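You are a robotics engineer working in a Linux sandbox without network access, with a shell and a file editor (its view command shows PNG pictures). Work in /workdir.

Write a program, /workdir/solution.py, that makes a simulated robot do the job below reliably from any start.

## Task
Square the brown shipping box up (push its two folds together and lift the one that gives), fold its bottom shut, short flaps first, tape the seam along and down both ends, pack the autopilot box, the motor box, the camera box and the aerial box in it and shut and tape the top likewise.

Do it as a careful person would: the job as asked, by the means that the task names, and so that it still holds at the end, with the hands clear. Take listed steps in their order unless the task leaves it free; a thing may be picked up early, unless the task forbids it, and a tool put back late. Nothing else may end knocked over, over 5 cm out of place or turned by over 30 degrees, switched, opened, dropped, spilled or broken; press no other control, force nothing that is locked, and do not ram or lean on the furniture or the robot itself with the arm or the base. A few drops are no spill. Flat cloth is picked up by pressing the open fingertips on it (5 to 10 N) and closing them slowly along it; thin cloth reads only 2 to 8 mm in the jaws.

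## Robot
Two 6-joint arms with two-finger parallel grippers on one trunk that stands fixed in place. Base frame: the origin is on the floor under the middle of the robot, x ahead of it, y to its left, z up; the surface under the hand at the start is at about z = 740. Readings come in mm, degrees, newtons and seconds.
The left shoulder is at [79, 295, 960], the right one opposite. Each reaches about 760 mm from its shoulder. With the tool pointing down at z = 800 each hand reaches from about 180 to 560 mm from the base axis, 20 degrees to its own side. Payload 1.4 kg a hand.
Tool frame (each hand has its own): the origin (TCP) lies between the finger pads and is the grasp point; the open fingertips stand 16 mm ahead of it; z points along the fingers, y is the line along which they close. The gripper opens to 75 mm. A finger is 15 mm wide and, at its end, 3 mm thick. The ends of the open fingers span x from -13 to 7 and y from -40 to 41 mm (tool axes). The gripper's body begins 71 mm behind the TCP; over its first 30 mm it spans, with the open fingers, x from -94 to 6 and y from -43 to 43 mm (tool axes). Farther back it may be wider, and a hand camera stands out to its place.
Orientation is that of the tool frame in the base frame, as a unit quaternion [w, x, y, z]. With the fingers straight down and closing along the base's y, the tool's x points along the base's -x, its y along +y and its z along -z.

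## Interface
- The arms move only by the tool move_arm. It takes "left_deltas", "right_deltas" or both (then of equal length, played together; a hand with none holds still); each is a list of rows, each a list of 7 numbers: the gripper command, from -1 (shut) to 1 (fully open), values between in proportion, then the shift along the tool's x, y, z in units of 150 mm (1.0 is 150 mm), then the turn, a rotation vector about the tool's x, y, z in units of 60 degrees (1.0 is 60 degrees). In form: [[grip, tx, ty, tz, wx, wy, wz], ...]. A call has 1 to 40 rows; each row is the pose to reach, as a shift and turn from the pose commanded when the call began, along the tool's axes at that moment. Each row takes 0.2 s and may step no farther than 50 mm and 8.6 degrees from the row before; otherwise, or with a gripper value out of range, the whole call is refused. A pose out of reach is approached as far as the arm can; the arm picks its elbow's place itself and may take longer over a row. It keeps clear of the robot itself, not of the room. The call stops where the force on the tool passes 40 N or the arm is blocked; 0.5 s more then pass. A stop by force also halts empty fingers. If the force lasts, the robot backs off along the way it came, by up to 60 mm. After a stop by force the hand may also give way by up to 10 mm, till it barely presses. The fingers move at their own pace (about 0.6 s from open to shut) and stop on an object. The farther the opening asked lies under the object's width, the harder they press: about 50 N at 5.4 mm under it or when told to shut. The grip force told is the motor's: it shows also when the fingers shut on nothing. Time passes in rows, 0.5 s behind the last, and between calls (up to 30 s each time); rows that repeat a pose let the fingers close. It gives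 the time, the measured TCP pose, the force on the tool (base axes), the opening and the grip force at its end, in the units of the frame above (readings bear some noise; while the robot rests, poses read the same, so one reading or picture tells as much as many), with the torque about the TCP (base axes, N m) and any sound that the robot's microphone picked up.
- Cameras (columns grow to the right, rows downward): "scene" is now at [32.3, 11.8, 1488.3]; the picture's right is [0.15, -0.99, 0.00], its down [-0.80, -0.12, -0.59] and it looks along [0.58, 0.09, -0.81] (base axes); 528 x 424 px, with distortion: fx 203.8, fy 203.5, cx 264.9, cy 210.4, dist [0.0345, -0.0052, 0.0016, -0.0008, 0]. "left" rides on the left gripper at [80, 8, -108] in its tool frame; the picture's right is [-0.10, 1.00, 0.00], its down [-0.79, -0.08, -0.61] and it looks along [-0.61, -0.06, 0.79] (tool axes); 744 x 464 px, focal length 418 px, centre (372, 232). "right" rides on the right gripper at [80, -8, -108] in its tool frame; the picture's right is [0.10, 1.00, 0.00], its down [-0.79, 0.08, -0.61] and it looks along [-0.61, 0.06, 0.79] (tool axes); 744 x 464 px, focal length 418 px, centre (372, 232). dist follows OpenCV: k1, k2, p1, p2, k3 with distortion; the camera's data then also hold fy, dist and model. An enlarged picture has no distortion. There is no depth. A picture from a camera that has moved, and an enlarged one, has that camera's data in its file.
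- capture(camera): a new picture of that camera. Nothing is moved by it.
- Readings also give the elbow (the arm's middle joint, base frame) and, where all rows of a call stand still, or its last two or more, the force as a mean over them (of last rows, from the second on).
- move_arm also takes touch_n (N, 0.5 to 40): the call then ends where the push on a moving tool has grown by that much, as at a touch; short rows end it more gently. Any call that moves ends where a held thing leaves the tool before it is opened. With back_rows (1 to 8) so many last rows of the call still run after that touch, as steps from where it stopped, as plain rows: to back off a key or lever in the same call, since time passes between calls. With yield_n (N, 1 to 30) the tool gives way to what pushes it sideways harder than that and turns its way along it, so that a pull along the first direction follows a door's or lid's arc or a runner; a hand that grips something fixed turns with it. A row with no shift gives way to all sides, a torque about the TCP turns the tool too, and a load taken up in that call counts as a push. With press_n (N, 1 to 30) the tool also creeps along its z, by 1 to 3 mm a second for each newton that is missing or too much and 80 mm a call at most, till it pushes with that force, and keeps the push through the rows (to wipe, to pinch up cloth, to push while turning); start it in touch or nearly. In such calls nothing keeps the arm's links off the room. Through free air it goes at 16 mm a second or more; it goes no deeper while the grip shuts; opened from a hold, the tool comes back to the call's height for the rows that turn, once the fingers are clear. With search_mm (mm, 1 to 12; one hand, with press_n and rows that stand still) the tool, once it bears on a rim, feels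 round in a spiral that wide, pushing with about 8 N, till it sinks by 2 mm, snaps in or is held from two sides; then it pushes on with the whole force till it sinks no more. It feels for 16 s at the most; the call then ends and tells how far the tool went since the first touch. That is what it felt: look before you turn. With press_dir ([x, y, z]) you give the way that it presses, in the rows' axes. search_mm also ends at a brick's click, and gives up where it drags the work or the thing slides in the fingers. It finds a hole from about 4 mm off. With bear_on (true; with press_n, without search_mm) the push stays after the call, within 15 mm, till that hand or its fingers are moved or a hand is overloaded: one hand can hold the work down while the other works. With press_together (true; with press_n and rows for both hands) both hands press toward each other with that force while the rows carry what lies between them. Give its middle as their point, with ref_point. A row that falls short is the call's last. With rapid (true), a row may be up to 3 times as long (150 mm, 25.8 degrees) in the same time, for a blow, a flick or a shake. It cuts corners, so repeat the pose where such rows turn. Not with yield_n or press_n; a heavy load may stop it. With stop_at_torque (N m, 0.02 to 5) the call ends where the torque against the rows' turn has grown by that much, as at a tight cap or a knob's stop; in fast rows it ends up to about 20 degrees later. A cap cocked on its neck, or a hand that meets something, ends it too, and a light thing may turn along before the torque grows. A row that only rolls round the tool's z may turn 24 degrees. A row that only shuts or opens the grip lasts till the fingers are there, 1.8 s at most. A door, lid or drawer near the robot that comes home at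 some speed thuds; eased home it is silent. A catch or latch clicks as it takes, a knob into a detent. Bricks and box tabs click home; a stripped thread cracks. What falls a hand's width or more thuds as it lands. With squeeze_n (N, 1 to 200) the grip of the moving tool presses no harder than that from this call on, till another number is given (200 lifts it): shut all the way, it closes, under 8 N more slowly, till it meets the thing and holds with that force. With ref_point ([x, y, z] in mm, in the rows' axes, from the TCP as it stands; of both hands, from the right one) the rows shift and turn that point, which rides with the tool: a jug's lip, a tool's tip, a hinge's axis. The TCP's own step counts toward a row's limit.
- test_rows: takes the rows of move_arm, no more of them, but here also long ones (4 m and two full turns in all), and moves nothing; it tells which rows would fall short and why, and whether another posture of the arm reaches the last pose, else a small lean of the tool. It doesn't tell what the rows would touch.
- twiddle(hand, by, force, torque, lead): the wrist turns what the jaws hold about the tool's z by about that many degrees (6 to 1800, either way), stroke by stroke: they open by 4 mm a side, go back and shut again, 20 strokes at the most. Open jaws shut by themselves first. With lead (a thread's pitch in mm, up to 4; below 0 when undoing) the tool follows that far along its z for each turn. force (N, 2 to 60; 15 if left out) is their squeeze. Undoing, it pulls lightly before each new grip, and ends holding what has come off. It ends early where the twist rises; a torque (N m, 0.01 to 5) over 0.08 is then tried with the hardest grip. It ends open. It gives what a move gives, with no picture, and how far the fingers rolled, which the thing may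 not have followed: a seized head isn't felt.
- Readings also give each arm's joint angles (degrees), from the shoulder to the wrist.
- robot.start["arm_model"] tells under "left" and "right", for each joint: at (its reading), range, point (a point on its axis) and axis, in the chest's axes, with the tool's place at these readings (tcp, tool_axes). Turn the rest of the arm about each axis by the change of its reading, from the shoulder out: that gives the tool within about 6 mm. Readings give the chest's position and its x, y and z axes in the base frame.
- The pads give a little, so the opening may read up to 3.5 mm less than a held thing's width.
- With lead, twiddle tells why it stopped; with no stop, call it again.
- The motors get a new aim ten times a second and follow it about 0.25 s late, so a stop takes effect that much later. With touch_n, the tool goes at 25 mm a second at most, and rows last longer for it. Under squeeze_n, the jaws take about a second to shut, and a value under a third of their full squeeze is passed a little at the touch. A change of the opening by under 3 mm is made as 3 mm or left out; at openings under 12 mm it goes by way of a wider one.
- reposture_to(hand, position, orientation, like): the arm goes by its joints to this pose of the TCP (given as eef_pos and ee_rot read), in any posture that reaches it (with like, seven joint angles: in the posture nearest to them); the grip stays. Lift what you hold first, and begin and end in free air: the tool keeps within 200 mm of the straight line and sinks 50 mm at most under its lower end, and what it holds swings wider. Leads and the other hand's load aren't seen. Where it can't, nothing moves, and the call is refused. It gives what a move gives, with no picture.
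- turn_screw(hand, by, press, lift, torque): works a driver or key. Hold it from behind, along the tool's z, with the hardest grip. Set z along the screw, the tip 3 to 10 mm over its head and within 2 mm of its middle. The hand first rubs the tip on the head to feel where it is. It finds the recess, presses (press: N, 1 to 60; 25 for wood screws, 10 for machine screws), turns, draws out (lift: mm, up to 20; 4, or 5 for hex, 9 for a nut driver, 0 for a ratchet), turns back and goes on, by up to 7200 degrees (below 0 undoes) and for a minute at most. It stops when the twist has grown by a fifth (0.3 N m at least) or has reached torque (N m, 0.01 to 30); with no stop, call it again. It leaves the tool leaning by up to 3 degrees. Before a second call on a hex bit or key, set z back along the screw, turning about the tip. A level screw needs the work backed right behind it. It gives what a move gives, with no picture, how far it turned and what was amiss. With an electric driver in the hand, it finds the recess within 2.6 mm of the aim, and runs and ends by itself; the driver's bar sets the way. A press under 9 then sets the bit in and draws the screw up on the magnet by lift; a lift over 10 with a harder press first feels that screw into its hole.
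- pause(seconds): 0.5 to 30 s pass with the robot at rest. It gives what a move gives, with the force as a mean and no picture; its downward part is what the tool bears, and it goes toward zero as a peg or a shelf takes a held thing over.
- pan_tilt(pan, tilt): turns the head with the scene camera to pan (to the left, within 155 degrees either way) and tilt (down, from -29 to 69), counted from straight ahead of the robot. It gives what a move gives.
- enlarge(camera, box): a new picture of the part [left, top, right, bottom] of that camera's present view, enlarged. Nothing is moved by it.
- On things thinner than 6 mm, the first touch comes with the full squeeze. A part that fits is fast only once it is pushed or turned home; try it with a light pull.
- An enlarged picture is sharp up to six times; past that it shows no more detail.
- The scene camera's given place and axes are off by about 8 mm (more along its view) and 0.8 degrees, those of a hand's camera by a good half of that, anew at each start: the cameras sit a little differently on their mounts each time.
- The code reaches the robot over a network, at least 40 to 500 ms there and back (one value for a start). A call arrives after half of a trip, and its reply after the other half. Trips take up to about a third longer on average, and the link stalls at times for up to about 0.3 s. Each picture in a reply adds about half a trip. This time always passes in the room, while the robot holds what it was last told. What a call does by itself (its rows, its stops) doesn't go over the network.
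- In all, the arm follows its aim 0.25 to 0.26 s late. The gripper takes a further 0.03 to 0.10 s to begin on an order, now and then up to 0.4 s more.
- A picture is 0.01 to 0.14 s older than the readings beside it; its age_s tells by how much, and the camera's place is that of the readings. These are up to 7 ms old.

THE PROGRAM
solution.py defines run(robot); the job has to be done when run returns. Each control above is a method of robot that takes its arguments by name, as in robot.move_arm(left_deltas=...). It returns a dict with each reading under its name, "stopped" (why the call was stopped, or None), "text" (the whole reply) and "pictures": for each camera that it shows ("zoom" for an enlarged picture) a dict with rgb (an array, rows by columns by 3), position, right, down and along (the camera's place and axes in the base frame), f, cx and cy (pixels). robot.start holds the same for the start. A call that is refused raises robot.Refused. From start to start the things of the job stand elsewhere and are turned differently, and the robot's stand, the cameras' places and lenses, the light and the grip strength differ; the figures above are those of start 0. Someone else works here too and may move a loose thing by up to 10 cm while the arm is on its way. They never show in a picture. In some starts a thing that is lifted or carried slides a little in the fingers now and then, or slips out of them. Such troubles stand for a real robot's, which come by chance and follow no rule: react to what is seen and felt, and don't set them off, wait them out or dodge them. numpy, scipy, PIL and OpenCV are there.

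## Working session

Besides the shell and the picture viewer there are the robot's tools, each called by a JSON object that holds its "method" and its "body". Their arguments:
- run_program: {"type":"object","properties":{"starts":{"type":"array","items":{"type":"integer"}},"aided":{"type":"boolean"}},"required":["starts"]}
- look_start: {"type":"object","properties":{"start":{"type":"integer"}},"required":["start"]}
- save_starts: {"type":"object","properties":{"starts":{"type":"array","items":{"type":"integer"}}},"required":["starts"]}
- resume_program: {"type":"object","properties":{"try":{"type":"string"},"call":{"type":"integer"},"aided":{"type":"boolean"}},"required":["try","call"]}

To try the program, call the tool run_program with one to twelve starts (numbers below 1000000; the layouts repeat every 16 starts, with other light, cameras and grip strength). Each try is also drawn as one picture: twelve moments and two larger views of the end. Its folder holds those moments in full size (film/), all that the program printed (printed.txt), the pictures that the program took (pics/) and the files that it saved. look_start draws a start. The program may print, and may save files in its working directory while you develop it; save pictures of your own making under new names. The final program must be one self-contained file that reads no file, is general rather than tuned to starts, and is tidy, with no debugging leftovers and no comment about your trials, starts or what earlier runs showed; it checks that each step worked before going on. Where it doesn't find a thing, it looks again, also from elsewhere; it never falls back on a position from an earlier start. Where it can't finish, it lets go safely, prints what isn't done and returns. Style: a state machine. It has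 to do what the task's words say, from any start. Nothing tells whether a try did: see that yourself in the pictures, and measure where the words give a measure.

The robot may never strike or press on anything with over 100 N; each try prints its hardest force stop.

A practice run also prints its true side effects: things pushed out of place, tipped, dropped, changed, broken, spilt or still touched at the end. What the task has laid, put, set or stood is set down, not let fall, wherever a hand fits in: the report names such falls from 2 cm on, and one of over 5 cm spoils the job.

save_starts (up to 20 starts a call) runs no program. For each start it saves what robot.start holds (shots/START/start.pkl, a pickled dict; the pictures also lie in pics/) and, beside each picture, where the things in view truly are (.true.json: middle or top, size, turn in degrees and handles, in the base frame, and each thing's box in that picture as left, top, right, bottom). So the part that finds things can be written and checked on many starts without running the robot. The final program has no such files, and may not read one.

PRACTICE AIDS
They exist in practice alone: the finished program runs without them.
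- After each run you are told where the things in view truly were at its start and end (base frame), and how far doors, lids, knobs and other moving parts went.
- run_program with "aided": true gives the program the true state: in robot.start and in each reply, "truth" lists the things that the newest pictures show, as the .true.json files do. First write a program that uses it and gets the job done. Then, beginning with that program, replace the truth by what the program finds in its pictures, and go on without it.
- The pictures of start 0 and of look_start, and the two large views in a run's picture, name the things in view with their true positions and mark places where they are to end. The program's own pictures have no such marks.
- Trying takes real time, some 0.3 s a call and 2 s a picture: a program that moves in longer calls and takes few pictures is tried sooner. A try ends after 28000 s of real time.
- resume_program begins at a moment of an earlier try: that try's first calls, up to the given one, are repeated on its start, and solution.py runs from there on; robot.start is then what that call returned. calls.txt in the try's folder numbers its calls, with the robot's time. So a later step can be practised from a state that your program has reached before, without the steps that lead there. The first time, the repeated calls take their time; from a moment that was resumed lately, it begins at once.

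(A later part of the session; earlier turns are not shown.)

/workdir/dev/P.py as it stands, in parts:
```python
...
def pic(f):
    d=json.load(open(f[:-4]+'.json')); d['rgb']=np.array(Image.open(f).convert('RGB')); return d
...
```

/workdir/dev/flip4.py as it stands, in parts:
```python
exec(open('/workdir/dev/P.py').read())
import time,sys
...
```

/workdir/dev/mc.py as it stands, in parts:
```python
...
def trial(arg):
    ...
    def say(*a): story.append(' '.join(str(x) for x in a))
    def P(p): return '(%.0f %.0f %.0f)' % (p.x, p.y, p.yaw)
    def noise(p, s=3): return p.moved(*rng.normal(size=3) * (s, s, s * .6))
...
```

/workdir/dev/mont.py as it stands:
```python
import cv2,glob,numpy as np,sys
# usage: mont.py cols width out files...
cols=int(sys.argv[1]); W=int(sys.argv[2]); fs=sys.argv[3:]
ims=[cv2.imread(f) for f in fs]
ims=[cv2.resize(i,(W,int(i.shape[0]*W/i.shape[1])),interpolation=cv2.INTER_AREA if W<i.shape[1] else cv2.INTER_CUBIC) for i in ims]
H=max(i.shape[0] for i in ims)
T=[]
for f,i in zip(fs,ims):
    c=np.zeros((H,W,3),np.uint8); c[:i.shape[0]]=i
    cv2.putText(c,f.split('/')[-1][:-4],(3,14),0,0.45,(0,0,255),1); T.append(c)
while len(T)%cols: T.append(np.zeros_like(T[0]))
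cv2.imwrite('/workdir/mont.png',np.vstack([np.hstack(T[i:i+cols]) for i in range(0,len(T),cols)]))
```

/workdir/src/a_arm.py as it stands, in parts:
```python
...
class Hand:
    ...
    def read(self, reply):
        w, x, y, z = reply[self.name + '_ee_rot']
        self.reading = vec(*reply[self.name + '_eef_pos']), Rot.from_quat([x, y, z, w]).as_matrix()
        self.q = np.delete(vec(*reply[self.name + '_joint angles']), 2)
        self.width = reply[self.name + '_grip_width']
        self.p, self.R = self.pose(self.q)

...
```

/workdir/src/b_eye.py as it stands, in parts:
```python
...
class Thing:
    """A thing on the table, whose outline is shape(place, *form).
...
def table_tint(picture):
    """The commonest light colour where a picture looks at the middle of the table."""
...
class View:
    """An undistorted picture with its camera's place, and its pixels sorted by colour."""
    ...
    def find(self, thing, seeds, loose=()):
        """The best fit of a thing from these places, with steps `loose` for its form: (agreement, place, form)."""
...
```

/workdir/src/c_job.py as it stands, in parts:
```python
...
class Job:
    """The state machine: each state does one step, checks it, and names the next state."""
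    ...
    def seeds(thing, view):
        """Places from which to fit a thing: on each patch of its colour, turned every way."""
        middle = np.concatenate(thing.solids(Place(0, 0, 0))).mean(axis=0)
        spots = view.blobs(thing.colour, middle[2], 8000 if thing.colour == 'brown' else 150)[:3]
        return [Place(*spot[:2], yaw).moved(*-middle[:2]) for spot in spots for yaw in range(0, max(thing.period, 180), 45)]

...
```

```bash
cd /workdir; awk '/def gun_grasp|def take_gun|def leave_gun|def stow_gun|def ready_gun|def drag_gun|def right_gun/{p=1} p{print NR": "$0} /^$/{if(p&&blank){p=0}; blank=0} /^    def /{if($0!~/gun/)p=0}' solution.py | head -220
```

```text
1699:     def take_gun(self, jaws):
1700:         h, down = self.right, self.gun_aim(self.gun.place, jaws, gap(60))
1701:         self.grip_gun(down, FIRM)
1702:         parts = vec([*ROLL, 50], [*ROLLER, 20], [105, -30, 0, 30], [-140, -17, 0, 20], [-95, -17, 0, 20])
1703:         h.bear(5.5, vec(55, 17, 0) @ jaws, np.c_[(parts[:, :3] - HANDLE) @ jaws, parts[:, 3]])
1704:         self.held, self.gun_jaws = self.gun, jaws
1705:         self.rig.do(Leg({h: down.shifted(UP * 40, SHUT)}, rows=3))
1706: 
1707:     def leave_gun(self, place):
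1708:         h, rig = self.right, self.rig
1709:         down = self.gun_aim(place, self.gun_jaws, SHUT)
1710:         self.travel({h: down.shifted(UP * 40)})
1711:         rig.settle(h, tries=1)
1712:         rig.do(Leg({h: down}, step=8))
1713:         h.bear()
1714:         self.gun.place, self.held = place, None
1715:         rig.do(Leg({h: down}, rows=2), Leg({h: Aim(grip=gap(60))}, rows=3), {h: down.back(70, gap(60))})
1716:         self.stand_aside(h)
1717: 
1718:     def carry_gun(self, goal):
1719:         """Carries the gun to a place. Tells whether it lay within the hand's grasp."""
1720:         def leeway(jaws):
1721:             return self.right.leeway(*(self.gun_aim(p, jaws, SHUT).shifted(UP * z) for p in (self.gun.place, goal) for z in (0, 46)))
1722: 
1723:         jaws = max(CARRYING, key=lambda jaws: min(leeway(jaws), 8))
1724:         if leeway(jaws) < -3:
1725:             return False
1726:         self.take_gun(jaws)
1727:         self.leave_gun(goal)
1728:         return True
1729: 
1730:     def right_gun(self):
1731:         """Lifts the overturned gun by its handle's end till it hangs in the loose jaws, swings it past plumb, and lays it down.
1732: 
1733:         Tells whether it lay within the hand's grasp."""
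1734:         h, rig, place, side, length = self.right, self.rig, self.gun.place, self.gun.form[0], 272.0
1735: 
1736:         def raised(tilt, roll, up, grip=SHUT):
1737:             return Aim(place.at(-120 + up / 4, -17 * side, 24 + up), lean(place.yaw, tilt) @ rz(roll), grip)
1738: 
1739:         def lowered(angle, tilt, up=0.0, grip=SHUT):
1740:             turn = GUN_RIGHTED.R @ rx(-14 * sin(angle))
1741:             end = turn @ (-length * cos(angle), 0, length * sin(angle) + 28 * cos(angle) + up)
1742:             return Aim(GUN_RIGHTED.at(length - 120, 0, 0) + end, turn @ lean(0, tilt) @ rz(roll + 180), grip)
1743: 
1744:         tilt, roll = self.choose(product((0, 12, 24, 36), (0, 180)), lambda jaws: [{h: raised(*jaws, up)} for up in (0, 110)])
1745:         if h.leeway(raised(tilt, roll, 0), raised(tilt, roll, 110)) < 0:
1746:             return False
1747:         self.grip_gun(raised(tilt, roll, 0, gap(60)), GENTLE)
1748:         hanging = lowered(76, -12, 38)
1749:         try:
1750:             h.bear(2.7)
1751:             rig.do(Leg({h: raised(tilt, roll, 110)}, step=20))
1752:             h.bear(5.5)
1753:             rig.do(Leg({h: h.posed(np.r_[h.joints(hanging.p, hanging.R)[:5], np.clip(h.q[5], -90, 90)])}, step=20, swing=True),
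1754:                    Leg({h: hanging}, swing=True))
1755:             rig.do(Leg({h: lowered(76, 22, 38)}, rows=8))
1756:             h.bear(2.7)
1757:             rig.do(*(Leg({h: lowered(angle, 22 * sin(angle))}, step=20) for angle in (72, 60, 45)))
1758:             rig.do(*(Leg({h: lowered(angle, 22 * sin(angle))}, step=20) for angle in (30, 18, 8)), Leg({h: lowered(0, 0)}, step=8))
1759:         finally:
1760:             h.bear()
1761:         self.gun.place, self.gun.form = GUN_RIGHTED, (-side,)
1762:         rig.do(Leg({h: lowered(0, 0)}, rows=2), Leg({h: Aim(grip=gap(60))}, rows=3), {h: lowered(0, 0, 70, gap(60))}, squeeze_n=FIRM)
1763:         return True
1764: 
1765:     def drag_gun(self, goal):
1766:         """Drags the gun toward a place under a fingertip on its roll: at the middle to shift it, at the front to turn it."""
1767:         h, place = self.right, self.gun.place
1768:         u = max((4, 72), key=lambda u: np.linalg.norm(goal.at(u, 0, 0) - place.at(u, 0, 0)) - u / 4)
1769:         way = goal.at(u, 0, 0) - place.at(u, 0, 0)
1770:         way = unit(way) * min(np.linalg.norm(way) + 22, 130)
1771: 
1772:         def tip(tilt, share, z, press=0.0):
1773:             point = place.at(u, 0, 2 * GUN_MIDDLE + z) + way * share
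1774:             return {h: point_aim(point, lean(h.azimuth(point), tilt), SHUT, press * (0.55 * unit(way) - UP))}
1775: 
1776:         tip = partial(tip, self.choose(range(10, 65, 6), lambda tilt: [tip(tilt, s, z) for s in (0, 1) for z in (0, 40)]))
1777:         self.approach(self.gun, tip(0, 40))
1778:         self.rig.do(tip(0, 16), Leg(tip(0, -6, 2), step=3), Leg(tip(1, -6, 9), step=10), Leg(tip(1, -6), rows=2), tip(1, 40))
1779: 
1780:     def move_gun(self, goal):
1781:         if self.gun.tipped():
1782:             if not self.right_gun():
1783:                 self.drag_gun(GUN_RIGHTED)
1784:         elif not self.carry_gun(goal):
1785:             self.drag_gun(goal)
1786: 
1787:     def gun_at(self, place, mm, deg):
1788:         self.park(self.right)
1789:         return self.locate(self.gun).near(place, mm, deg) and not self.gun.tipped()
1790: 
1791:     def ready_gun(self):
1792:         """Lays the gun so that it can be taken for taping."""
1793:         if self.gun_at(GUN_REST, 40, 14):
1794:             return 'swivel'
1795:         self.move_gun(GUN_REST)
1796:         return 'ready_gun'
1797: 
1798:     def stow_gun(self):
1799:         if self.gun_at(self.gun_home, 25, 12):
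1800:             return 'finish'
1801:         self.move_gun(self.gun_home)
1802:         return 'stow_gun'
1803: 
1804:     # ------------------------------------------------------------ taping
1805: 
1806:     def roller_aim(self, spot, pitch, push=(0, 0, 0)):
```

```bash
cd /workdir; sed -n 545,1135p solution.py
```

```text
class Thing:
    """A thing on the table, whose outline is shape(place, *form).

    Its misses count the tries to take it from where it lies. Its doubt holds the forms that it may have since it was touched."""

    def __init__(self, name, colour, shape, form=(), *other_forms):
        self.name, self.colour, self.shape, self.form, self.forms = name, colour, shape, form, (form,) + other_forms
        self.place, self.misses, self.doubt = None, 0, ()

    @property
    def period(self):
        """The turn after which it looks the same."""
        if self.shape is cuboid and self.form[0] == self.form[1]:
            return 90
        return 180 if self.shape in (cuboid, carton) else 360

    def tipped(self):
        return self.form != self.forms[0]

    def solids(self, place=None):
        return self.shape(place or self.place, *self.form)

    def block(self, place=None):
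        return Block(place or self.place, self.solids(place))

    def footprint(self, place, finger_room):
        """Points all over the ground that a small box takes up, with room for the fingers."""
        sizes = self.form[0] + finger_room * 0.7, self.form[1] + finger_room * 2
        return place.all(corners(*(np.linspace(-size / 2, size / 2, 6) for size in sizes), (1,)))

    def reform(self, index, value):
        self.form = self.form[:index] + (value,) + self.form[index + 1:]


def small_box(name, place=None):
    """A small box that lies flat. If it falls, it may come to stand on a side or an end."""
    colour, (length, width, height) = ITEMS[name]
    standing = {form for form in ((length, height, width), (width, height, length)) if form[2] > height + 8}
    item = Thing(name, colour, cuboid, (length, width, height), *sorted(standing))
    item.place = place
    return item


# ---------------------------------------------------------------- pictures

def tints(rgb):
    """Redness, yellowness and lightness of each pixel, as logarithms."""
    logs = np.log(cv2.GaussianBlur(np.asarray(rgb, np.float32), (0, 0), 0.8) + 6)
    return np.dstack([logs[..., 0] - logs[..., 1], logs[..., 1] - logs[..., 2], logs.mean(axis=2)])


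def grown(mask, pixels):
    return cv2.distanceTransform(np.uint8(~mask), cv2.DIST_L2, 5) <= pixels


def opened(mask, pixels):
    """The parts of a mask into which a disc of this radius fits."""
    return grown(~grown(~mask, pixels), pixels)


def hulls(mask, pixels):
    """The convex hulls of a mask's patches, taking together those that lie within twice this distance."""
    count, labels = cv2.connectedComponents(np.uint8(grown(mask, pixels)))
    filled = np.zeros(mask.shape, np.uint8)
    for patch in range(1, count):
        cv2.fillConvexPoly(filled, cv2.convexHull(cv2.findNonZero(np.uint8(mask & (labels == patch)))), 1)
    return filled > 0


def table_tint(picture):
    """The commonest light colour where a picture looks at the middle of the table."""
    view = View(picture, 0)
    spots = np.int32(view.pixels(corners(range(330, 720, 14), range(-680, 400, 14), (TABLE,))))
    spots = spots[np.all((spots >= 0) & (spots < view.light.shape[::-1]), axis=1)]
    pixels = tints(picture['rgb'])[spots[:, 1], spots[:, 0]]
    pixels = pixels[(pixels[:, 2] > 4.2) & (pixels[:, 1] > 0.03)]
    if not len(pixels):
        raise Trouble('the table is not to be seen')
    alike = np.linalg.norm(pixels[:, None, :2] - pixels[:, :2], axis=2) < 0.04
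    return np.median(pixels[alike[alike.sum(axis=1).argmax()]], axis=0)


class View:
    """An undistorted picture with its camera's place, and its pixels sorted by colour."""

    def __init__(self, picture, table, shift=(0, 0, 0), twist=np.eye(3)):
        self.origin = vec(*picture['position']) + shift
        self.axes = twist @ np.column_stack([picture['right'], picture['down'], picture['along']])
        self.f, self.centre = picture['f'], vec(picture['cx'], picture['cy'])
        red, yellow, self.light = np.moveaxis(tints(picture['rgb']) - table, 2, 0)
        self.warmth, self.hidden = red + yellow, np.zeros(red.shape, bool)
        self.colour = {'blue': yellow < -0.45, 'green': (red < -0.35) & (yellow > -0.45),
                       'red': (red > 0.4) & (yellow < 0.2), 'yellow': (yellow > 0.55) & (red < 0.19),
                       'orange': (yellow > 0.38) & (red > 0.19),
                       'brown': (self.warmth > 0.14) & (red > 0.04) & (red < 0.4) & (yellow > 0.02) & (yellow < 0.38),
                       'beige': (np.hypot(red, yellow) < 0.1) & (self.light > -0.7)}
        self.tinge = {'blue': yellow < -0.3, 'green': (red - 0.35 * yellow < -0.17) & (yellow > -0.25),
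                      'red': (red - 0.6 * yellow > 0.23) & (yellow < 0.2), 'yellow': (yellow > 0.32) & (red < yellow / 2.2)}
        self.colour['dark'] = (self.light < -0.6) & (np.abs(self.warmth + 0.15) < 0.25)

    def pixels(self, points):
        seen = (points - self.origin) @ self.axes
        return self.centre + self.f * seen[..., :2] / np.maximum(seen[..., 2:], 20.0)

    def on_level(self, pixel, z):
        ray = self.axes @ np.r_[(pixel - self.centre) / self.f, 1]
        return self.origin + ray * (z - self.origin[2]) / ray[2]

    def scale(self, point):
        """Pixels to a millimetre at a point."""
        return self.f / max((point - self.origin) @ self.axes[:, 2], 20.0)

    def sample(self, image, points):
        where = self.pixels(points).astype(np.float32)
        return cv2.remap(image.astype(np.float32), where[..., 0], where[..., 1], cv2.INTER_LINEAR)

    def cover(self, solids):
        mask = np.zeros(self.light.shape, np.uint8)
        for solid in solids:
            cv2.fillConvexPoly(mask, cv2.convexHull(np.int32(self.pixels(solid) * 16)), 1, shift=4)
        return mask

    def hide_arms(self, hands):
        mask = self.hidden.astype(np.uint8)
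        for h in hands:
            joints = forward(h.side, h.q + h.zero)[2][1:5] + h.offset
            for a, b, radius in zip(joints, joints[1:], (62, 56, 45)):
                ends = [tuple(int(v) for v in self.pixels(p)) for p in (a, b)]
                cv2.line(mask, *ends, 1, int(2 * radius * max(self.scale(a), self.scale(b))))
        self.hidden = mask > 0

    def hide(self, solids, margin):
        size = 2 * int(margin * self.scale(solids[0][0])) + 1
        self.hidden = self.hidden | (cv2.dilate(self.cover(solids), np.ones((size, size), np.uint8)) > 0)

    def any(self, *colours):
        return np.any([self.colour[c] for c in colours], axis=0)

    def votes(self, thing, place):
        """For each pixel, how far it speaks for (up to 1) or against (down to -1) a thing near this place."""
        colour, scale = thing.colour, self.scale(place.p)
        if colour == 'brown':
            votes = np.where(self.any('brown', 'orange'), 1.0, np.where(self.any('dark', *self.tinge), 0.0, -1.0))
        elif colour == 'orange':
            own = self.any('orange', 'red') & ~self.hidden
            if thing.doubt or thing.tipped():
                plate = opened((self.warmth < -0.13) & ~self.any('dark'), 9 * scale)
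                own |= grown(plate & hulls(opened(own, 2), 35 * scale), 2)
            votes = np.where(own, 1.0, np.where(self.any('dark'), 0.0, -1.0))
        else:
            own = opened(self.tinge[colour] & ~self.hidden, 1) & grown(opened(self.any(colour), 1), 25 * scale)
            label = (self.warmth < -0.13) & ~own
            label &= grown(own, 14 * scale) & ~grown(opened(label, 11 * scale), 3 * scale)
            votes = np.where(label, 0.7, -0.3)
            votes = np.where(self.any('beige', *(c for c in self.tinge if c != colour)), -1.0, votes)
            votes = np.where(self.any('dark'), 0.0, votes)
            votes = np.where(hulls(own, 6 * scale), 1.0, votes)
        return (votes * ~self.hidden).astype(np.float32)

    def fit(self, votes, shape, guess, steps):
        """The numbers for which the outline of shape(*numbers) takes in the most votes, by a pattern search."""
        def score(numbers):
            mask = self.cover(shape(*numbers))
            return cv2.mean(votes, mask)[0] * cv2.countNonZero(mask)

        best = vec(*guess)
        top, moves = score(best), [move for move in np.diag(vec(*steps)) if move.any()]
        moves += [a + s * b for i, a in enumerate(moves) for b in moves[:i] for s in (1, -1)]
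        for size in (1, 0.5, 0.25, 0.12, 0.06):
            for _ in range(15):
                before = top
                for trial in (s * size * move for move in moves for s in (1, -1)):
                    value = score(best + trial)
                    if value > top:
                        best, top = best + trial, value
                if top == before:
                    break
        return best, top

    def agreement(self, votes, solids):
        """How well an outline suits the votes, from 0 to 1: full inside, empty just outside, and mostly in sight."""
        inside = self.cover(solids)
        rim = int(2 * max(3, 8 * self.scale(solids[0].mean(axis=0))) + 1)
        around = cv2.dilate(inside, np.ones((rim, rim), np.uint8)) > inside
        inner = (inside > 0) & ~(cv2.erode(inside, np.ones((rim, rim), np.uint8)) > 0)
        good = np.sum(votes[inner] > 0) + np.sum(votes[around] < 0)
        bad = np.sum(votes[inner] < -0.5) + np.sum(votes[around] > 0)
        return good / max(good + bad, 0.4 * (inner.sum() + around.sum()), 1)

    def find(self, thing, seeds, loose=()):
        """The best fit of a thing from these places, with steps `loose` for its form: (agreement, place, form)."""
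        def shape(x, y, yaw, *form):
            return thing.shape(Place(x, y, yaw), *form)

        if not seeds:
            return 0.0, None, None
        votes, flat = self.votes(thing, seeds[0]), thing.forms[0] if thing.shape is cuboid else None
        steps = (14, 14, 8) + (loose or (0,) * len(thing.form))
        fits = [self.fit(votes, shape, (s.x, s.y, s.yaw, *form), steps) for s, form in product(seeds, thing.doubt or [thing.form])]
        best = max(fits, key=lambda fit: fit[1] * (1.11 if tuple(fit[0][3:]) == flat else 1))[0]
        return self.agreement(votes, shape(*best)), Place(*best[:3]), tuple(best[3:])

    def blobs(self, colour, z, least):
        """The middles, at height z, of the patches of a colour that are over `least` mm2, largest first."""
        mask = cv2.morphologyEx((self.colour[colour] & ~self.hidden).astype(np.uint8), cv2.MORPH_CLOSE, np.ones((3, 3)))
        _, _, stats, middles = cv2.connectedComponentsWithStats(mask)
        points = [self.on_level(m, z) for m in middles[1:]]
        found = [(area / self.scale(p) ** 2, p) for area, p in zip(stats[1:, cv2.CC_STAT_AREA], points)]
        found.sort(key=lambda blob: -blob[0])
        return [p for area, p in found if area > least and 130 < p[0] < 850 and abs(p[1]) < 850]

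    def patches(self, mask):
        """The outlines of a mask's larger patches, as they would lie on the table."""
        outlines = cv2.findContours(mask.astype(np.uint8), cv2.RETR_EXTERNAL, cv2.CHAIN_APPROX_SIMPLE)[0]
        return [np.array([self.on_level(pixel, TABLE) for pixel in cv2.convexHull(outline)[:, 0]])
                for outline in outlines if 25 < cv2.contourArea(outline) < 1500]

    def fingertip(self, hand):
        """The pixel where the shut fingers of a hand end, or None."""
        tip, along = hand.point(), hand.R[:, 2]
        guess, scale = self.pixels(tip), self.scale(tip)
        ahead = unit(self.pixels(tip + along) - guess)
        grey = ((self.light < -0.45) & (self.warmth < 0.0) & (self.warmth > -0.5)).astype(np.uint8)
        labels = cv2.connectedComponents(cv2.morphologyEx(grey, cv2.MORPH_OPEN, np.ones((2, 2))))[1]
        root = labels[self.cover([hand.p + corners((-40, 0), (-12, 12), (-70, -45)) @ hand.R.T]) > 0]
        if not root.any():
            return None
        spots = np.argwhere(labels == np.bincount(root[root > 0]).argmax())[:, ::-1] - 0.5
        spots = spots[np.linalg.norm(spots - guess, axis=1) < 62 * scale]
        if len(spots) < 50:
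            return None
        reach = spots @ ahead
        end = spots[reach > reach.max() - 2.0 * scale]
        pointed = np.ptp(end @ (ahead[1], -ahead[0])) < 20 * scale and np.linalg.norm(end.mean(axis=0) - guess) < 48 * scale
        return end.mean(axis=0) + ahead * scale if pointed else None


USUAL_ERRORS = np.r_[5, 5, 6, 0.5, 0.5, 0.5, [0.6, 0.7, 0.7, 3, 2.3, 1.8, 2, 3, 2] * 2]


class Eye:
    """Takes pictures, and corrects the scene camera's place by where it has seen the fingertips."""

    def __init__(self, robot, hands):
        self.robot, self.hands = robot, hands
        self.shift, self.twist, self.tints, self.whole = np.zeros(3), np.eye(3), {}, None

    def turn(self, pan, tilt):
        """Turns the head to where it stays, and learns how the table looks to the cameras."""
        self.robot.pan_tilt(pan=pan, tilt=tilt)
        pictures = {camera: self.robot.capture(camera=camera)['pictures'][camera] for camera in ('scene', 'left')}
        self.tints = self.tints or {camera: table_tint(picture) for camera, picture in pictures.items()}
        self.whole = View(pictures['scene'], self.tints['scene'])

    def look(self, points, margin):
        """An enlarged scene picture that holds these points."""
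        spots = self.whole.pixels(np.atleast_2d(points))
        size = vec(*self.whole.light.shape[::-1])
        room = margin * self.whole.scale(np.atleast_2d(points).mean(axis=0))
        half = size * min(np.max((np.ptp(spots, axis=0) / 2 + room) / size), 0.5)
        middle = np.clip((spots.min(axis=0) + spots.max(axis=0)) / 2, half, size - half)
        reply = self.robot.enlarge(camera='scene', box=[int(v) for v in np.r_[middle - half, middle + half]])
        view = View(reply['pictures']['zoom'], self.tints['scene'], self.shift, self.twist)
        view.hide_arms(self.hands)
        return view

    def from_hand(self, hand):
        picture = self.robot.capture(camera=hand.name)['pictures'][hand.name]
        twist, lens = hand.R @ hand.reading[1].T, vec(*picture['position'])
        return View(picture, self.tints[hand.name], hand.p + twist @ (lens - hand.reading[0]) - lens, twist)

    def calibrate(self, sightings):
        """Fits the errors of the camera's place and of the arms' joints to sightings (view, hand, joint angles, pixel).

        An arm's readings are taken to be nearly right where its tool points down, straight ahead of the shoulder."""
        def arm(x, hand):
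            zero, rest = np.split(x[6:].reshape(2, 9)[self.hands.index(hand)], [6])
            ahead = vec(400, 300 * hand.side, 800)
            return zero, rest + ahead - forward(hand.side, inverse(hand.side, ahead, DOWN)[0] + zero)[0]

        def misses(x):
            twist, arms = Rot.from_rotvec(np.radians(x[3:6])).as_matrix(), {h: arm(x, h) for h in self.hands}
            errors = []
            for view, hand, q, pixel in sightings:
                p, R = forward(hand.side, q + arms[hand][0])[:2]
< truncated lines 287-304 >
... 970, -30, 90, 0),
         (330, 110, 970, -90, 60, 0), (510, 110, 900, -90, 60, 0))
# From where the left hand's camera looks over the table (x, y, heading, tilt).
VANTAGES = (480, 220, -70, 18), (330, 290, 0, 0)
PLATE = Block(Place(0, 0, 0), [corners((0, 172), (-400, 400), (TABLE, 857))])
STANDING = Place(418, -25, -90)
SURE, LIKELY = 0.7, 0.58
GENTLE, FIRM, PINNING = 16, 200, 7.0
GUN_REST, GUN_RIGHTED = Place(460, -480, 55).moved(*-HANDLE[:2]), Place(440, -530, 68)
# The jaws in the axes of the gun: as it is taken for taping, as it then hangs in them, and as it can be carried.
TAKEN, HUNG = lean(0, 12) @ rz(180), lean(0, 17) @ rz(180)
CARRYING = lean(0, 25), lean(0, 31), lean(0, 37), TAKEN
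# The roller's push, how far the upright gun gives way to it, and the length of tape that one rip unwinds.
ROLLING, GIVE, RIP = 8.5, 10.0, 18.6
RIM = {'bottom': WALL + FLAP, 'top': WALL + CARD}
# Where each small box goes (along and across the big one), how the tool tilts and leans, and where along it it is held.
PACKING = {'autopilot': (-47, 40, -3, 17, 33), 'motor': (-11, -40, 6, -15, 16),
           'camera': (64, -44, 22, -17, -20), 'aerial': (58, 46, 19, 15, -20)}


def crease(angle):
    """The moment (N mm) that holds a short flap at an angle."""
    return np.interp(angle, [0, 22, 60, 95, 160], [50, 140, 210, 220, 240])


class Stretch:
    """A way of the roller over a face of the box, counted from the middle of its top, and the gun's pitch along it."""

    def __init__(self, start, ahead, inward, length, pitches, force=ROLLING, beside=(-8, 8, -16, 16, -24, 24)):
        self.start, self.ahead, self.inward = vec(*start), vec(*ahead), vec(*inward)
        self.length, self.pitches, self.force, self.beside = length, pitches, force, beside

    def spot(self, along, off=0.0):
        pitch = np.interp(along, (self.length / 2, self.length), self.pitches)
        return self.start + along * self.ahead - off * self.inward, pitch


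BRINK = Stretch((85, -55, 12), (-1, 0, 0), -UP, 10, (85, 85))
FAR_WALL = Stretch((125.5, 0, -46), UP, (-1, 0, 0), 38, (85, 85), beside=(8, 16, -8, 24, -16, 32, -24, 40))
SEAM = Stretch((103, 0, 12), (-1, -0.05, 0), -UP, 215, (85, 30))
NEAR_WALL = Stretch((-116, -12, -13), -UP, (1, 0, 0), 33, (32, 36), force=7.0)


class Grasp:
    """How the jaws sit on a small box, in that box's axes."""

    def __init__(self, item, turn, tilt, side=0.0, along=0.0):
        self.R = lean(turn, tilt, side)
        self.width, self.skew = item.form[1], 24 * abs(sin(side))
        self.point = rz(turn) @ (along, 0, max(item.form[2] - 10.0, 22.0))
        self.wide, self.way_out = gap(self.width + 32), UP * 50

    def aim(self, place, grip):
        return Aim(place.at(*self.point), place.R @ self.R, grip)

    def above(self, place, grip):
        return self.aim(place, grip).shifted(place.R @ self.way_out)

    def toppling(self, item, side):
        """The grasp as a standing box leans to one side and is about to fall flat, in the axes that it will have then."""
        grasp, (length, width, height) = copy(self), item.form
        axes, roll = rz(90 * (height > length)), rx(52 * side)
        grasp.R, grasp.wide, grasp.way_out = axes @ roll @ self.R, gap(width + 16), axes @ (0, -45 * side, 25)
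        grasp.point = axes @ (roll @ (self.point + (0, side * width / 2, 0)) + (0, side * height / 2, 5))
        return grasp

    def holds(self, hand):
        return self.width - 10 < hand.width < self.width + self.skew + 5

    def bulk(self, item):
        radius = min(item.form) / 2
        spots = corners(*((radius - size / 2, size / 2 - radius) for size in item.form)) + UP * item.form[2] / 2
        return np.c_[(spots - self.point) @ self.R, np.full(len(spots), radius + 3)]


class Job:
    """The state machine: each state does one step, checks it, and names the next state."""

    def __init__(self, robot):
        self.rig = Rig(robot)
        self.left, self.right = self.hands = self.rig.hands
        self.eye = Eye(robot, self.hands)
        self.box = Thing('shipping box', 'brown', tube, (2.0, FLAP))
        self.gun = Thing('tape gun', 'orange', gun, (1,), (-1,))
        self.loose = [small_box(name) for name in ITEMS]
        self.end, self.stretch, self.whole, self.heap = 'bottom', None, False, 0
        self.roller = self.pin = None
        self.force = self.drift = self.steer = self.yielded = self.rolled = self.ripped_at = self.rips = 0
        self.decoys = self.ground = self.station = self.packing = self.taping = self.gun_home = None
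        self.held = self.grasp = self.gun_jaws = None

    # ------------------------------------------------------------ moving about and looking

    def blocks(self, *but):
        things = [t for t in [self.box, self.gun] + self.loose if t.place and t not in but and t is not self.held]
        return [thing.block() for thing in things]

    def travel(self, aims, *but):
        self.rig.travel(aims, self.blocks(*but))

    @staticmethod
    def choose(options, moves):
        """The first option whose moves (aims by hand) are well within reach, else the one that is most nearly so."""
        return max(options, key=lambda option: min(4, *(h.leeway(aim) for aims in moves(option) for h, aim in aims.items())))

    def withdraw(self, hands, postures):
        self.travel({h: h.posed(postures[h.side]) for h in hands})
        for h in hands:
            self.rig.resync(h)

    def stand_aside(self, *hands):
        self.withdraw(hands or self.hands, ASIDE)

    def park(self, *hands):
        self.withdraw(hands or self.hands, PARKED)

    def look_for(self, thing, points, margin):
        """A picture in which the tape gun and other things whose colours would mislead are blanked out."""
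        view = self.eye.look(points, margin)
        if self.gun.place and self.gun is not thing and self.gun is not self.held:
            view.hide(self.gun.solids(), 10)
        if self.decoys and thing in (self.box, self.gun):
            view.hide(self.decoys, 3)
        return view

    def glance(self, thing, loose=(), lead=-1.0, least=SURE):
        """Looks for a thing round its last place, and notes a place that suits it well, and better by `lead`."""
        last = thing.place
        view = self.look_for(thing, np.concatenate(thing.solids()), 115)
        fit = view.find(thing, [last] + self.seeds(thing, view) if thing.doubt else [last], loose)
        if not thing.doubt and (fit[0] < 0.8 or not fit[1].near(last, 20, 12)):
            other = view.find(thing, self.seeds(thing, view), loose)
            fit = other if other[0] > fit[0] + 0.06 else fit
        found = fit[0] >= max(least, view.agreement(view.votes(thing, last), thing.solids()) + lead)
        if found:
            self.note(thing, *fit[1:])
        return found

    @staticmethod
    def seeds(thing, view):
        """Places from which to fit a thing: on each patch of its colour, turned every way."""
        middle = np.concatenate(thing.solids(Place(0, 0, 0))).mean(axis=0)
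        spots = view.blobs(thing.colour, middle[2], 8000 if thing.colour == 'brown' else 150)[:3]
        return [Place(*spot[:2], yaw).moved(*-middle[:2]) for spot in spots for yaw in range(0, max(thing.period, 180), 45)]

    @staticmethod
    def note(thing, place, form):
        last = thing.place or place
        if thing.shape is tube and form[1] == FLAP:
            if abs(wrap(place.yaw - last.yaw)) > 90:
                place, form = place.moved(0, 0, 180), (180 - form[0], FLAP)
            if form[0] > 135:
                place, form = place.moved(WIDTH * cos(form[0]), 0), (180 - form[0], FLAP)
        thing.form, thing.misses = form, thing.misses * place.near(last, 15, 360)
        thing.place = Place(place.x, place.y, last.yaw + wrap(place.yaw - last.yaw, thing.period))

    def search(self, thing, view, loose=()):
        """Looks for a thing in a picture of the whole table, and then closely."""
        seeds = self.seeds(thing, view)
        for least, seed in product((SURE, LIKELY), seeds[::max(thing.period, 180) // 45]):
            near = [s for s in seeds if s.near(seed, 250 if thing is self.box else 120, 360)]
            self.note(thing, *view.find(thing, near, loose)[1:])
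            if self.glance(thing, loose, least=least):
                return True
        return False

    def peer(self, item):
        """Looks for a small box with the left hand's camera, which also sees behind the shipping box."""
        for x, y, heading, tilt in VANTAGES:
            self.travel({self.left: Aim(vec(x, y, 960), lean(heading, tilt), 1.0)}, item)
            view = self.eye.from_hand(self.left)
            view.hide(self.gun.solids(), 10)
            fit = view.find(item, self.seeds(item, view))
            if fit[0] > SURE:
                self.note(item, *fit[1:])
                return True
        return False

    def locate(self, thing, loose=()):
        """Finds a thing anew: near its last place, else all over the table with the arms out of the way, else from above."""
        if not (thing.place and self.glance(thing, loose)):
            self.park()
            if not (self.search(thing, self.look_for(thing, WORKSPACE, 0), loose) or thing.shape is cuboid and self.peer(thing)):
                raise Trouble('the %s is not to be seen' % thing.name)
        thing.doubt = ()
        return thing.place

    def find_box(self, loose=()):
        self.stand_aside()
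        return self.locate(self.box, loose)

    def recognise(self, *outlines):
        """Gives the shipping box that of these outlines (shape, form) which suits it best, and finds its place."""
        self.stand_aside()
        view, fits = self.look_for(self.box, np.concatenate(self.box.solids()), 150), []
        for shape, form in outlines:
            box = Thing(self.box.name, 'brown', shape, form)
            box.place = self.box.place
            seeds = [seed for seed in self.seeds(box, view) if abs(wrap(seed.yaw - box.place.yaw)) < 50]
            fits.append((view.find(box, seeds + [box.place]), box))
        fit, self.box = max(fits, key=lambda pair: pair[0][0] - (abs(wrap(pair[0][1].yaw - pair[1].place.yaw, 180)) > 45) / 5)
        self.note(self.box, *fit[1:])
        self.locate(self.box, (8, 0) if self.box.shape is tube else ())

    def approach(self, thing, aims):
        """Takes hands next to a thing, and makes sure that it has not been moved meanwhile."""
        self.travel(aims)
        was = thing.place
        if self.glance(thing, lead=0.1) and not thing.place.near(was, 18, 8):
            raise Moved('the %s has been moved' % thing.name)
        thing.place = was

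    def sight(self, item):
        """Where a small box lies, going by the camera of the left hand over it as well."""
        agreement, place, _ = self.eye.from_hand(self.left).find(item, [item.place])
        item.misses, item.doubt = item.misses + 1, item.forms
        if agreement < 0.6 or not place.near(item.place, 24, 360):
            raise Moved('the %s box is no longer where it was' % item.name)
        return item.place.toward(place, 0.6 * place.near(item.place, 24, 14))

    def sight_held(self, item, grasp):
        """How far the small box in the left hand is off its aim, as the scene camera sees it."""
        aim = self.left.aim
        solid = aim.p + (item.solids(Place(0, 0, 0))[0] - UP * TABLE - grasp.point) @ grasp.R @ aim.R.T
        middle = Place(*solid.mean(axis=0)[:2], 0)
        held = Thing(item.name, item.colour, lambda place: [solid + place.p - middle.p])
        agreement, place, _ = self.look_for(item, solid, 70).find(held, [middle])
        return (place.p - middle.p) * (agreement > 0.6 and place.near(middle, 35, 360))

    def on_table(self, place, length, width):
        """The share of a rectangle that lies on bare table, or on things that will have gone."""
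        spots = corners(np.linspace(-length / 2, length / 2, 9), np.linspace(-width / 2, width / 2, 9), (0,))
        cells = np.int32((place.all(spots)[:, :2] + (0, 1000)) / 5)
        return self.ground[tuple(np.clip(cells, 0, np.array(self.ground.shape) - 1).T)].mean()

    # ------------------------------------------------------------ getting ready

    def calibrate(self):
        """Shows the fingertips to the scene camera, to learn the errors of its place and of the arms' joints."""
        self.eye.turn(*HEAD)
        sightings = []
        unknown = [Block(Place(0, 0, 0), [corners((x, 900), (-900, 900), (TABLE, TABLE + z))]) for x, z in ((150, 62), (575, 230))]
        for x, y, z, heading, tilt, roll in SHOWN:
            self.rig.travel({h: point_aim(vec(x, y * h.side - 40, z), lean(heading * h.side, tilt) @ rz(roll * h.side))
                             for h in self.hands}, unknown)
            for h in self.hands:
                view = self.eye.look(h.point(), 130)
                pixel = view.fingertip(h)
                if pixel is not None:
                    sightings.append((view, h, h.q, pixel))
        self.eye.calibrate(sightings)
        return 'survey'

    def survey(self):
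        """Finds every thing and the free table, and chooses where to work."""
        self.park()
        self.locate(self.gun)
        view = self.look_for(self.box, WORKSPACE, 0)
        for thing in [self.box] + self.loose:
            if not self.search(thing, view):
                self.locate(thing)
        self.tell_ends()
        self.gun_home = self.gun.place
        cells = grid(range(0, 1000, 5), range(-1000, 1000, 5), TABLE)
        ground = view.sample(view.any('beige'), cells) > 0.5
        things = cv2.dilate(view.cover([s for t in [self.box] + self.loose for s in t.solids()]), np.ones((9, 9), np.uint8))
        self.ground = cv2.medianBlur((ground | (view.sample(things, cells) > 0.5)).astype(np.uint8), 5)
        self.decoys = view.patches(view.any('brown', 'orange') & ~view.hidden & (things == 0))
        x = max((458, 468, 448), key=lambda x: round(self.on_table(Place(x, -125, -90), 400, 284), 2))
        self.station = Place(x, -50, -90)
        self.taping = {'bottom': Place(min(x, 460), -50, -34), 'top': Place(min(x, 460), -115, -36)}
        self.packing = max(Place(390, 15, -90), Place(398, 22, -90), key=lambda place: self.on_table(place, 227, 157))
        return 'clear'

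    def tell_ends(self):
        """The slots between the flat box's upper flaps lie nearer to its left fold, which tells its ends apart."""
        view = self.eye.look(self.box.solids()[0], 20)

        def darkness(place):
            light = view.sample(view.light, place.all(grid(range(15, 66), np.r_[-112:-65, 65:112], 7)))
            return np.mean(np.median(light, axis=0) - light.min(axis=0))

        self.box.place = max(self.box.place, self.box.place.moved(WIDTH, 0, 180), key=darkness)

    # ------------------------------------------------------------ carrying the small boxes

    def lane(self):
        """The room that the shipping box and the hands round it will need."""
```

```bash
cd /workdir; sed -n 1683,1699p solution.py; ls runs/113_start539/pics | sort -V | tail -32 | tr '\n' ' '; ls runs/113_start539/pics | sort -V | head -60 | tr '\n' ' '; cat dev/P.py; cat dev/S.py
```

```text
    def gun_aim(place, jaws, grip):
        return Aim(place.at(*HANDLE + UP * GUN_MIDDLE), place.R @ jaws, grip)

    def grip_gun(self, down, squeeze):
        h, rig = self.right, self.rig
        self.approach(self.gun, {h: down.back(60)})
        self.gun.doubt = self.gun.forms
        rig.settle(h)
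        rig.do(Leg({h: down}, step=18))
        rig.settle(h, tries=2)
        if h.error()[2] < 9:
            rig.do(Leg({h: Aim(grip=SHUT)}, rows=4 if squeeze == FIRM else 7), squeeze_n=squeeze)
        if not 16 < h.width < 28:
            rig.do(Leg({h: Aim(grip=gap(60))}, rows=3), {h: down.back(60)})
            raise Trouble('the tape gun was missed')

    def take_gun(self, jaws):
896_zoom.json 896_zoom.png 898_zoom.json 898_zoom.png 903_zoom.json 903_zoom.png 906_zoom.json 906_zoom.png 911_zoom.json 911_zoom.png 913_zoom.json 913_zoom.png 918_zoom.json 918_zoom.png 920_zoom.json 920_zoom.png 925_zoom.json 925_zoom.png 927_zoom.json 927_zoom.png 932_zoom.json 932_zoom.png 934_zoom.json 934_zoom.png 939_zoom.json 939_zoom.png 942_zoom.json 942_zoom.png 947_zoom.json 947_zoom.png 949_zoom.json 949_zoom.png 000_left.json 000_left.png 000_right.json 000_right.png 000_scene.json 000_scene.png 002_scene.json 002_scene.png 003_left.json 003_left.png 005_zoom.json 005_zoom.png 006_zoom.json 006_zoom.png 009_zoom.json 009_zoom.png 010_zoom.json 010_zoom.png 012_zoom.json 012_zoom.png 013_zoom.json 013_zoom.png 016_zoom.json 016_zoom.png 017_zoom.json 017_zoom.png 019_zoom.json 019_zoom.png 020_zoom.json 020_zoom.png 023_zoom.json 023_zoom.png 024_zoom.json 024_zoom.png 026_zoom.json 026_zoom.png 027_zoom.json 027_zoom.png 030_zoom.json 030_zoom.png 031_zoom.json 031_zoom.png 035_zoom.json 035_zoom.png 036_zoom.json 036_zoom.png 037_zoom.json 037_zoom.png 038_zoom.json 038_zoom.png 039_zoom.json 039_zoom.png 040_zoom.json 040_zoom.png 041_zoom.json 041_zoom.png 042_zoom.json 042_zoom.png 043_zoom.json 043_zoom.png exec(open('/workdir/dev/S.py').read())
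from PIL import Image
np.set_printoptions(precision=1)
def pic(f):
    d=json.load(open(f[:-4]+'.json')); d['rgb']=np.array(Image.open(f).convert('RGB')); return d
def draw(v,d,solids,out='/workdir/mont.png'):
    im=d['rgb'].copy()
    for s in solids: cv2.polylines(im,[cv2.convexHull(np.int32(v.pixels(s)))],True,(255,0,255),1)
    Image.fromarray(im).save(out)
import glob,pickle,json
exec(''.join(open(f).read() for f in sorted(glob.glob('/workdir/src/*.py'))))
np.set_printoptions(precision=0,suppress=True,linewidth=200)
class _R:
    start=pickle.load(open('/workdir/shots/3/start.pkl','rb'))
job=Job(_R()); L,R=job.hands
def lw(h,a): return '%s%s%.0f'%(h.name[0],h.joints(a.p,a.R),h.leeway(a))
```

```bash
cd /workdir; cat > /tmp/g.py <<'E'
exec(open('/workdir/dev/P.py').read())
D='/workdir/runs/113_start539/pics/'
tint=table_tint(pic(D+'002_scene.png'))
gunT=Thing('tape gun','orange',gun,(1,),(-1,))
import os
names=sorted((f for f in os.listdir(D) if f.endswith('zoom.png')),key=lambda f:int(f.split('_')[0]))
for n in names:
    k=int(n.split('_')[0])
    if k in (35,36) or k>=760:
        d=pic(D+n); v=View(d,tint)
        fit=v.find(gunT,Job.seeds(gunT,v))
        if fit[1]: print(k,'%.2f'%fit[0],'%.0f %.0f %.0f'%(fit[1].x,fit[1].y,fit[1].yaw),fit[2])
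E
python3 /tmp/g.py; sed -n 1,12p runs/113_start539/calls.txt | cut -c1-200; python3 dev/mont.py 3 640 runs/113_start539/pics/{035,036,925,927,939,947}_zoom.png
```

```text
35 0.84 584 -629 31 (np.float64(1.0),)
36 0.89 583 -625 31 (np.float64(1.0),)
779 0.86 477 -431 54 (np.float64(1.0),)
780 0.62 529 -133 -47 (np.float64(1.0),)
782 0.87 479 -432 57 (np.float64(1.0),)
784 0.87 479 -432 57 (np.float64(1.0),)
788 0.89 526 -513 19 (np.float64(1.0),)
790 0.87 526 -513 19 (np.float64(1.0),)
795 0.86 586 -634 56 (np.float64(1.0),)
797 0.86 588 -633 57 (np.float64(1.0),)
802 0.87 580 -616 51 (np.float64(1.0),)
804 0.84 581 -615 55 (np.float64(1.0),)
810 0.86 579 -616 52 (np.float64(1.0),)
812 0.85 581 -615 53 (np.float64(1.0),)
817 0.86 579 -614 52 (np.float64(1.0),)
819 0.85 580 -615 55 (np.float64(1.0),)
824 0.86 578 -613 53 (np.float64(1.0),)
826 0.84 579 -613 55 (np.float64(1.0),)
831 0.86 579 -612 53 (np.float64(1.0),)
833 0.85 579 -612 55 (np.float64(1.0),)
839 0.86 578 -612 53 (np.float64(1.0),)
841 0.85 579 -613 56 (np.float64(1.0),)
846 0.86 578 -612 53 (np.float64(1.0),)
848 0.84 580 -612 55 (np.float64(1.0),)
853 0.86 578 -611 53 (np.float64(1.0),)
855 0.85 579 -611 55 (np.float64(1.0),)
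860 0.86 578 -610 53 (np.float64(1.0),)
862 0.85 579 -610 56 (np.float64(1.0),)
867 0.86 578 -610 53 (np.float64(1.0),)
869 0.85 579 -610 56 (np.float64(1.0),)
875 0.86 578 -610 54 (np.float64(1.0),)
877 0.83 580 -610 55 (np.float64(1.0),)
882 0.86 577 -609 54 (np.float64(1.0),)
884 0.85 578 -610 57 (np.float64(1.0),)
889 0.87 578 -609 54 (np.float64(1.0),)
891 0.85 579 -609 56 (np.float64(1.0),)
896 0.86 578 -610 53 (np.float64(1.0),)
898 0.85 580 -610 56 (np.float64(1.0),)
903 0.86 578 -608 54 (np.float64(1.0),)
906 0.85 579 -609 56 (np.float64(1.0),)
911 0.86 579 -608 54 (np.float64(1.0),)
913 0.85 579 -609 57 (np.float64(1.0),)
918 0.86 579 -609 54 (np.float64(1.0),)
920 0.83 581 -607 56 (np.float64(1.0),)
925 0.86 578 -607 53 (np.float64(1.0),)
927 0.84 580 -607 56 (np.float64(1.0),)
932 0.87 578 -606 54 (np.float64(1.0),)
934 0.85 579 -606 56 (np.float64(1.0),)
939 0.86 578 -607 53 (np.float64(1.0),)
942 0.86 578 -607 57 (np.float64(1.0),)
947 0.87 577 -606 54 (np.float64(1.0),)
949 0.84 578 -606 56 (np.float64(1.0),)
1 1.2 s pan_tilt
2 1.5 s capture
3 1.8 s capture
4 5.2 s move_arm
5 5.4 s enlarge
6 5.8 s enlarge
7 7.7 s move_arm
8 7.9 s enlarge
9 8.2 s enlarge
10 11.1 s move_arm
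11 11.3 s enlarge
12 11.7 s enlarge
```

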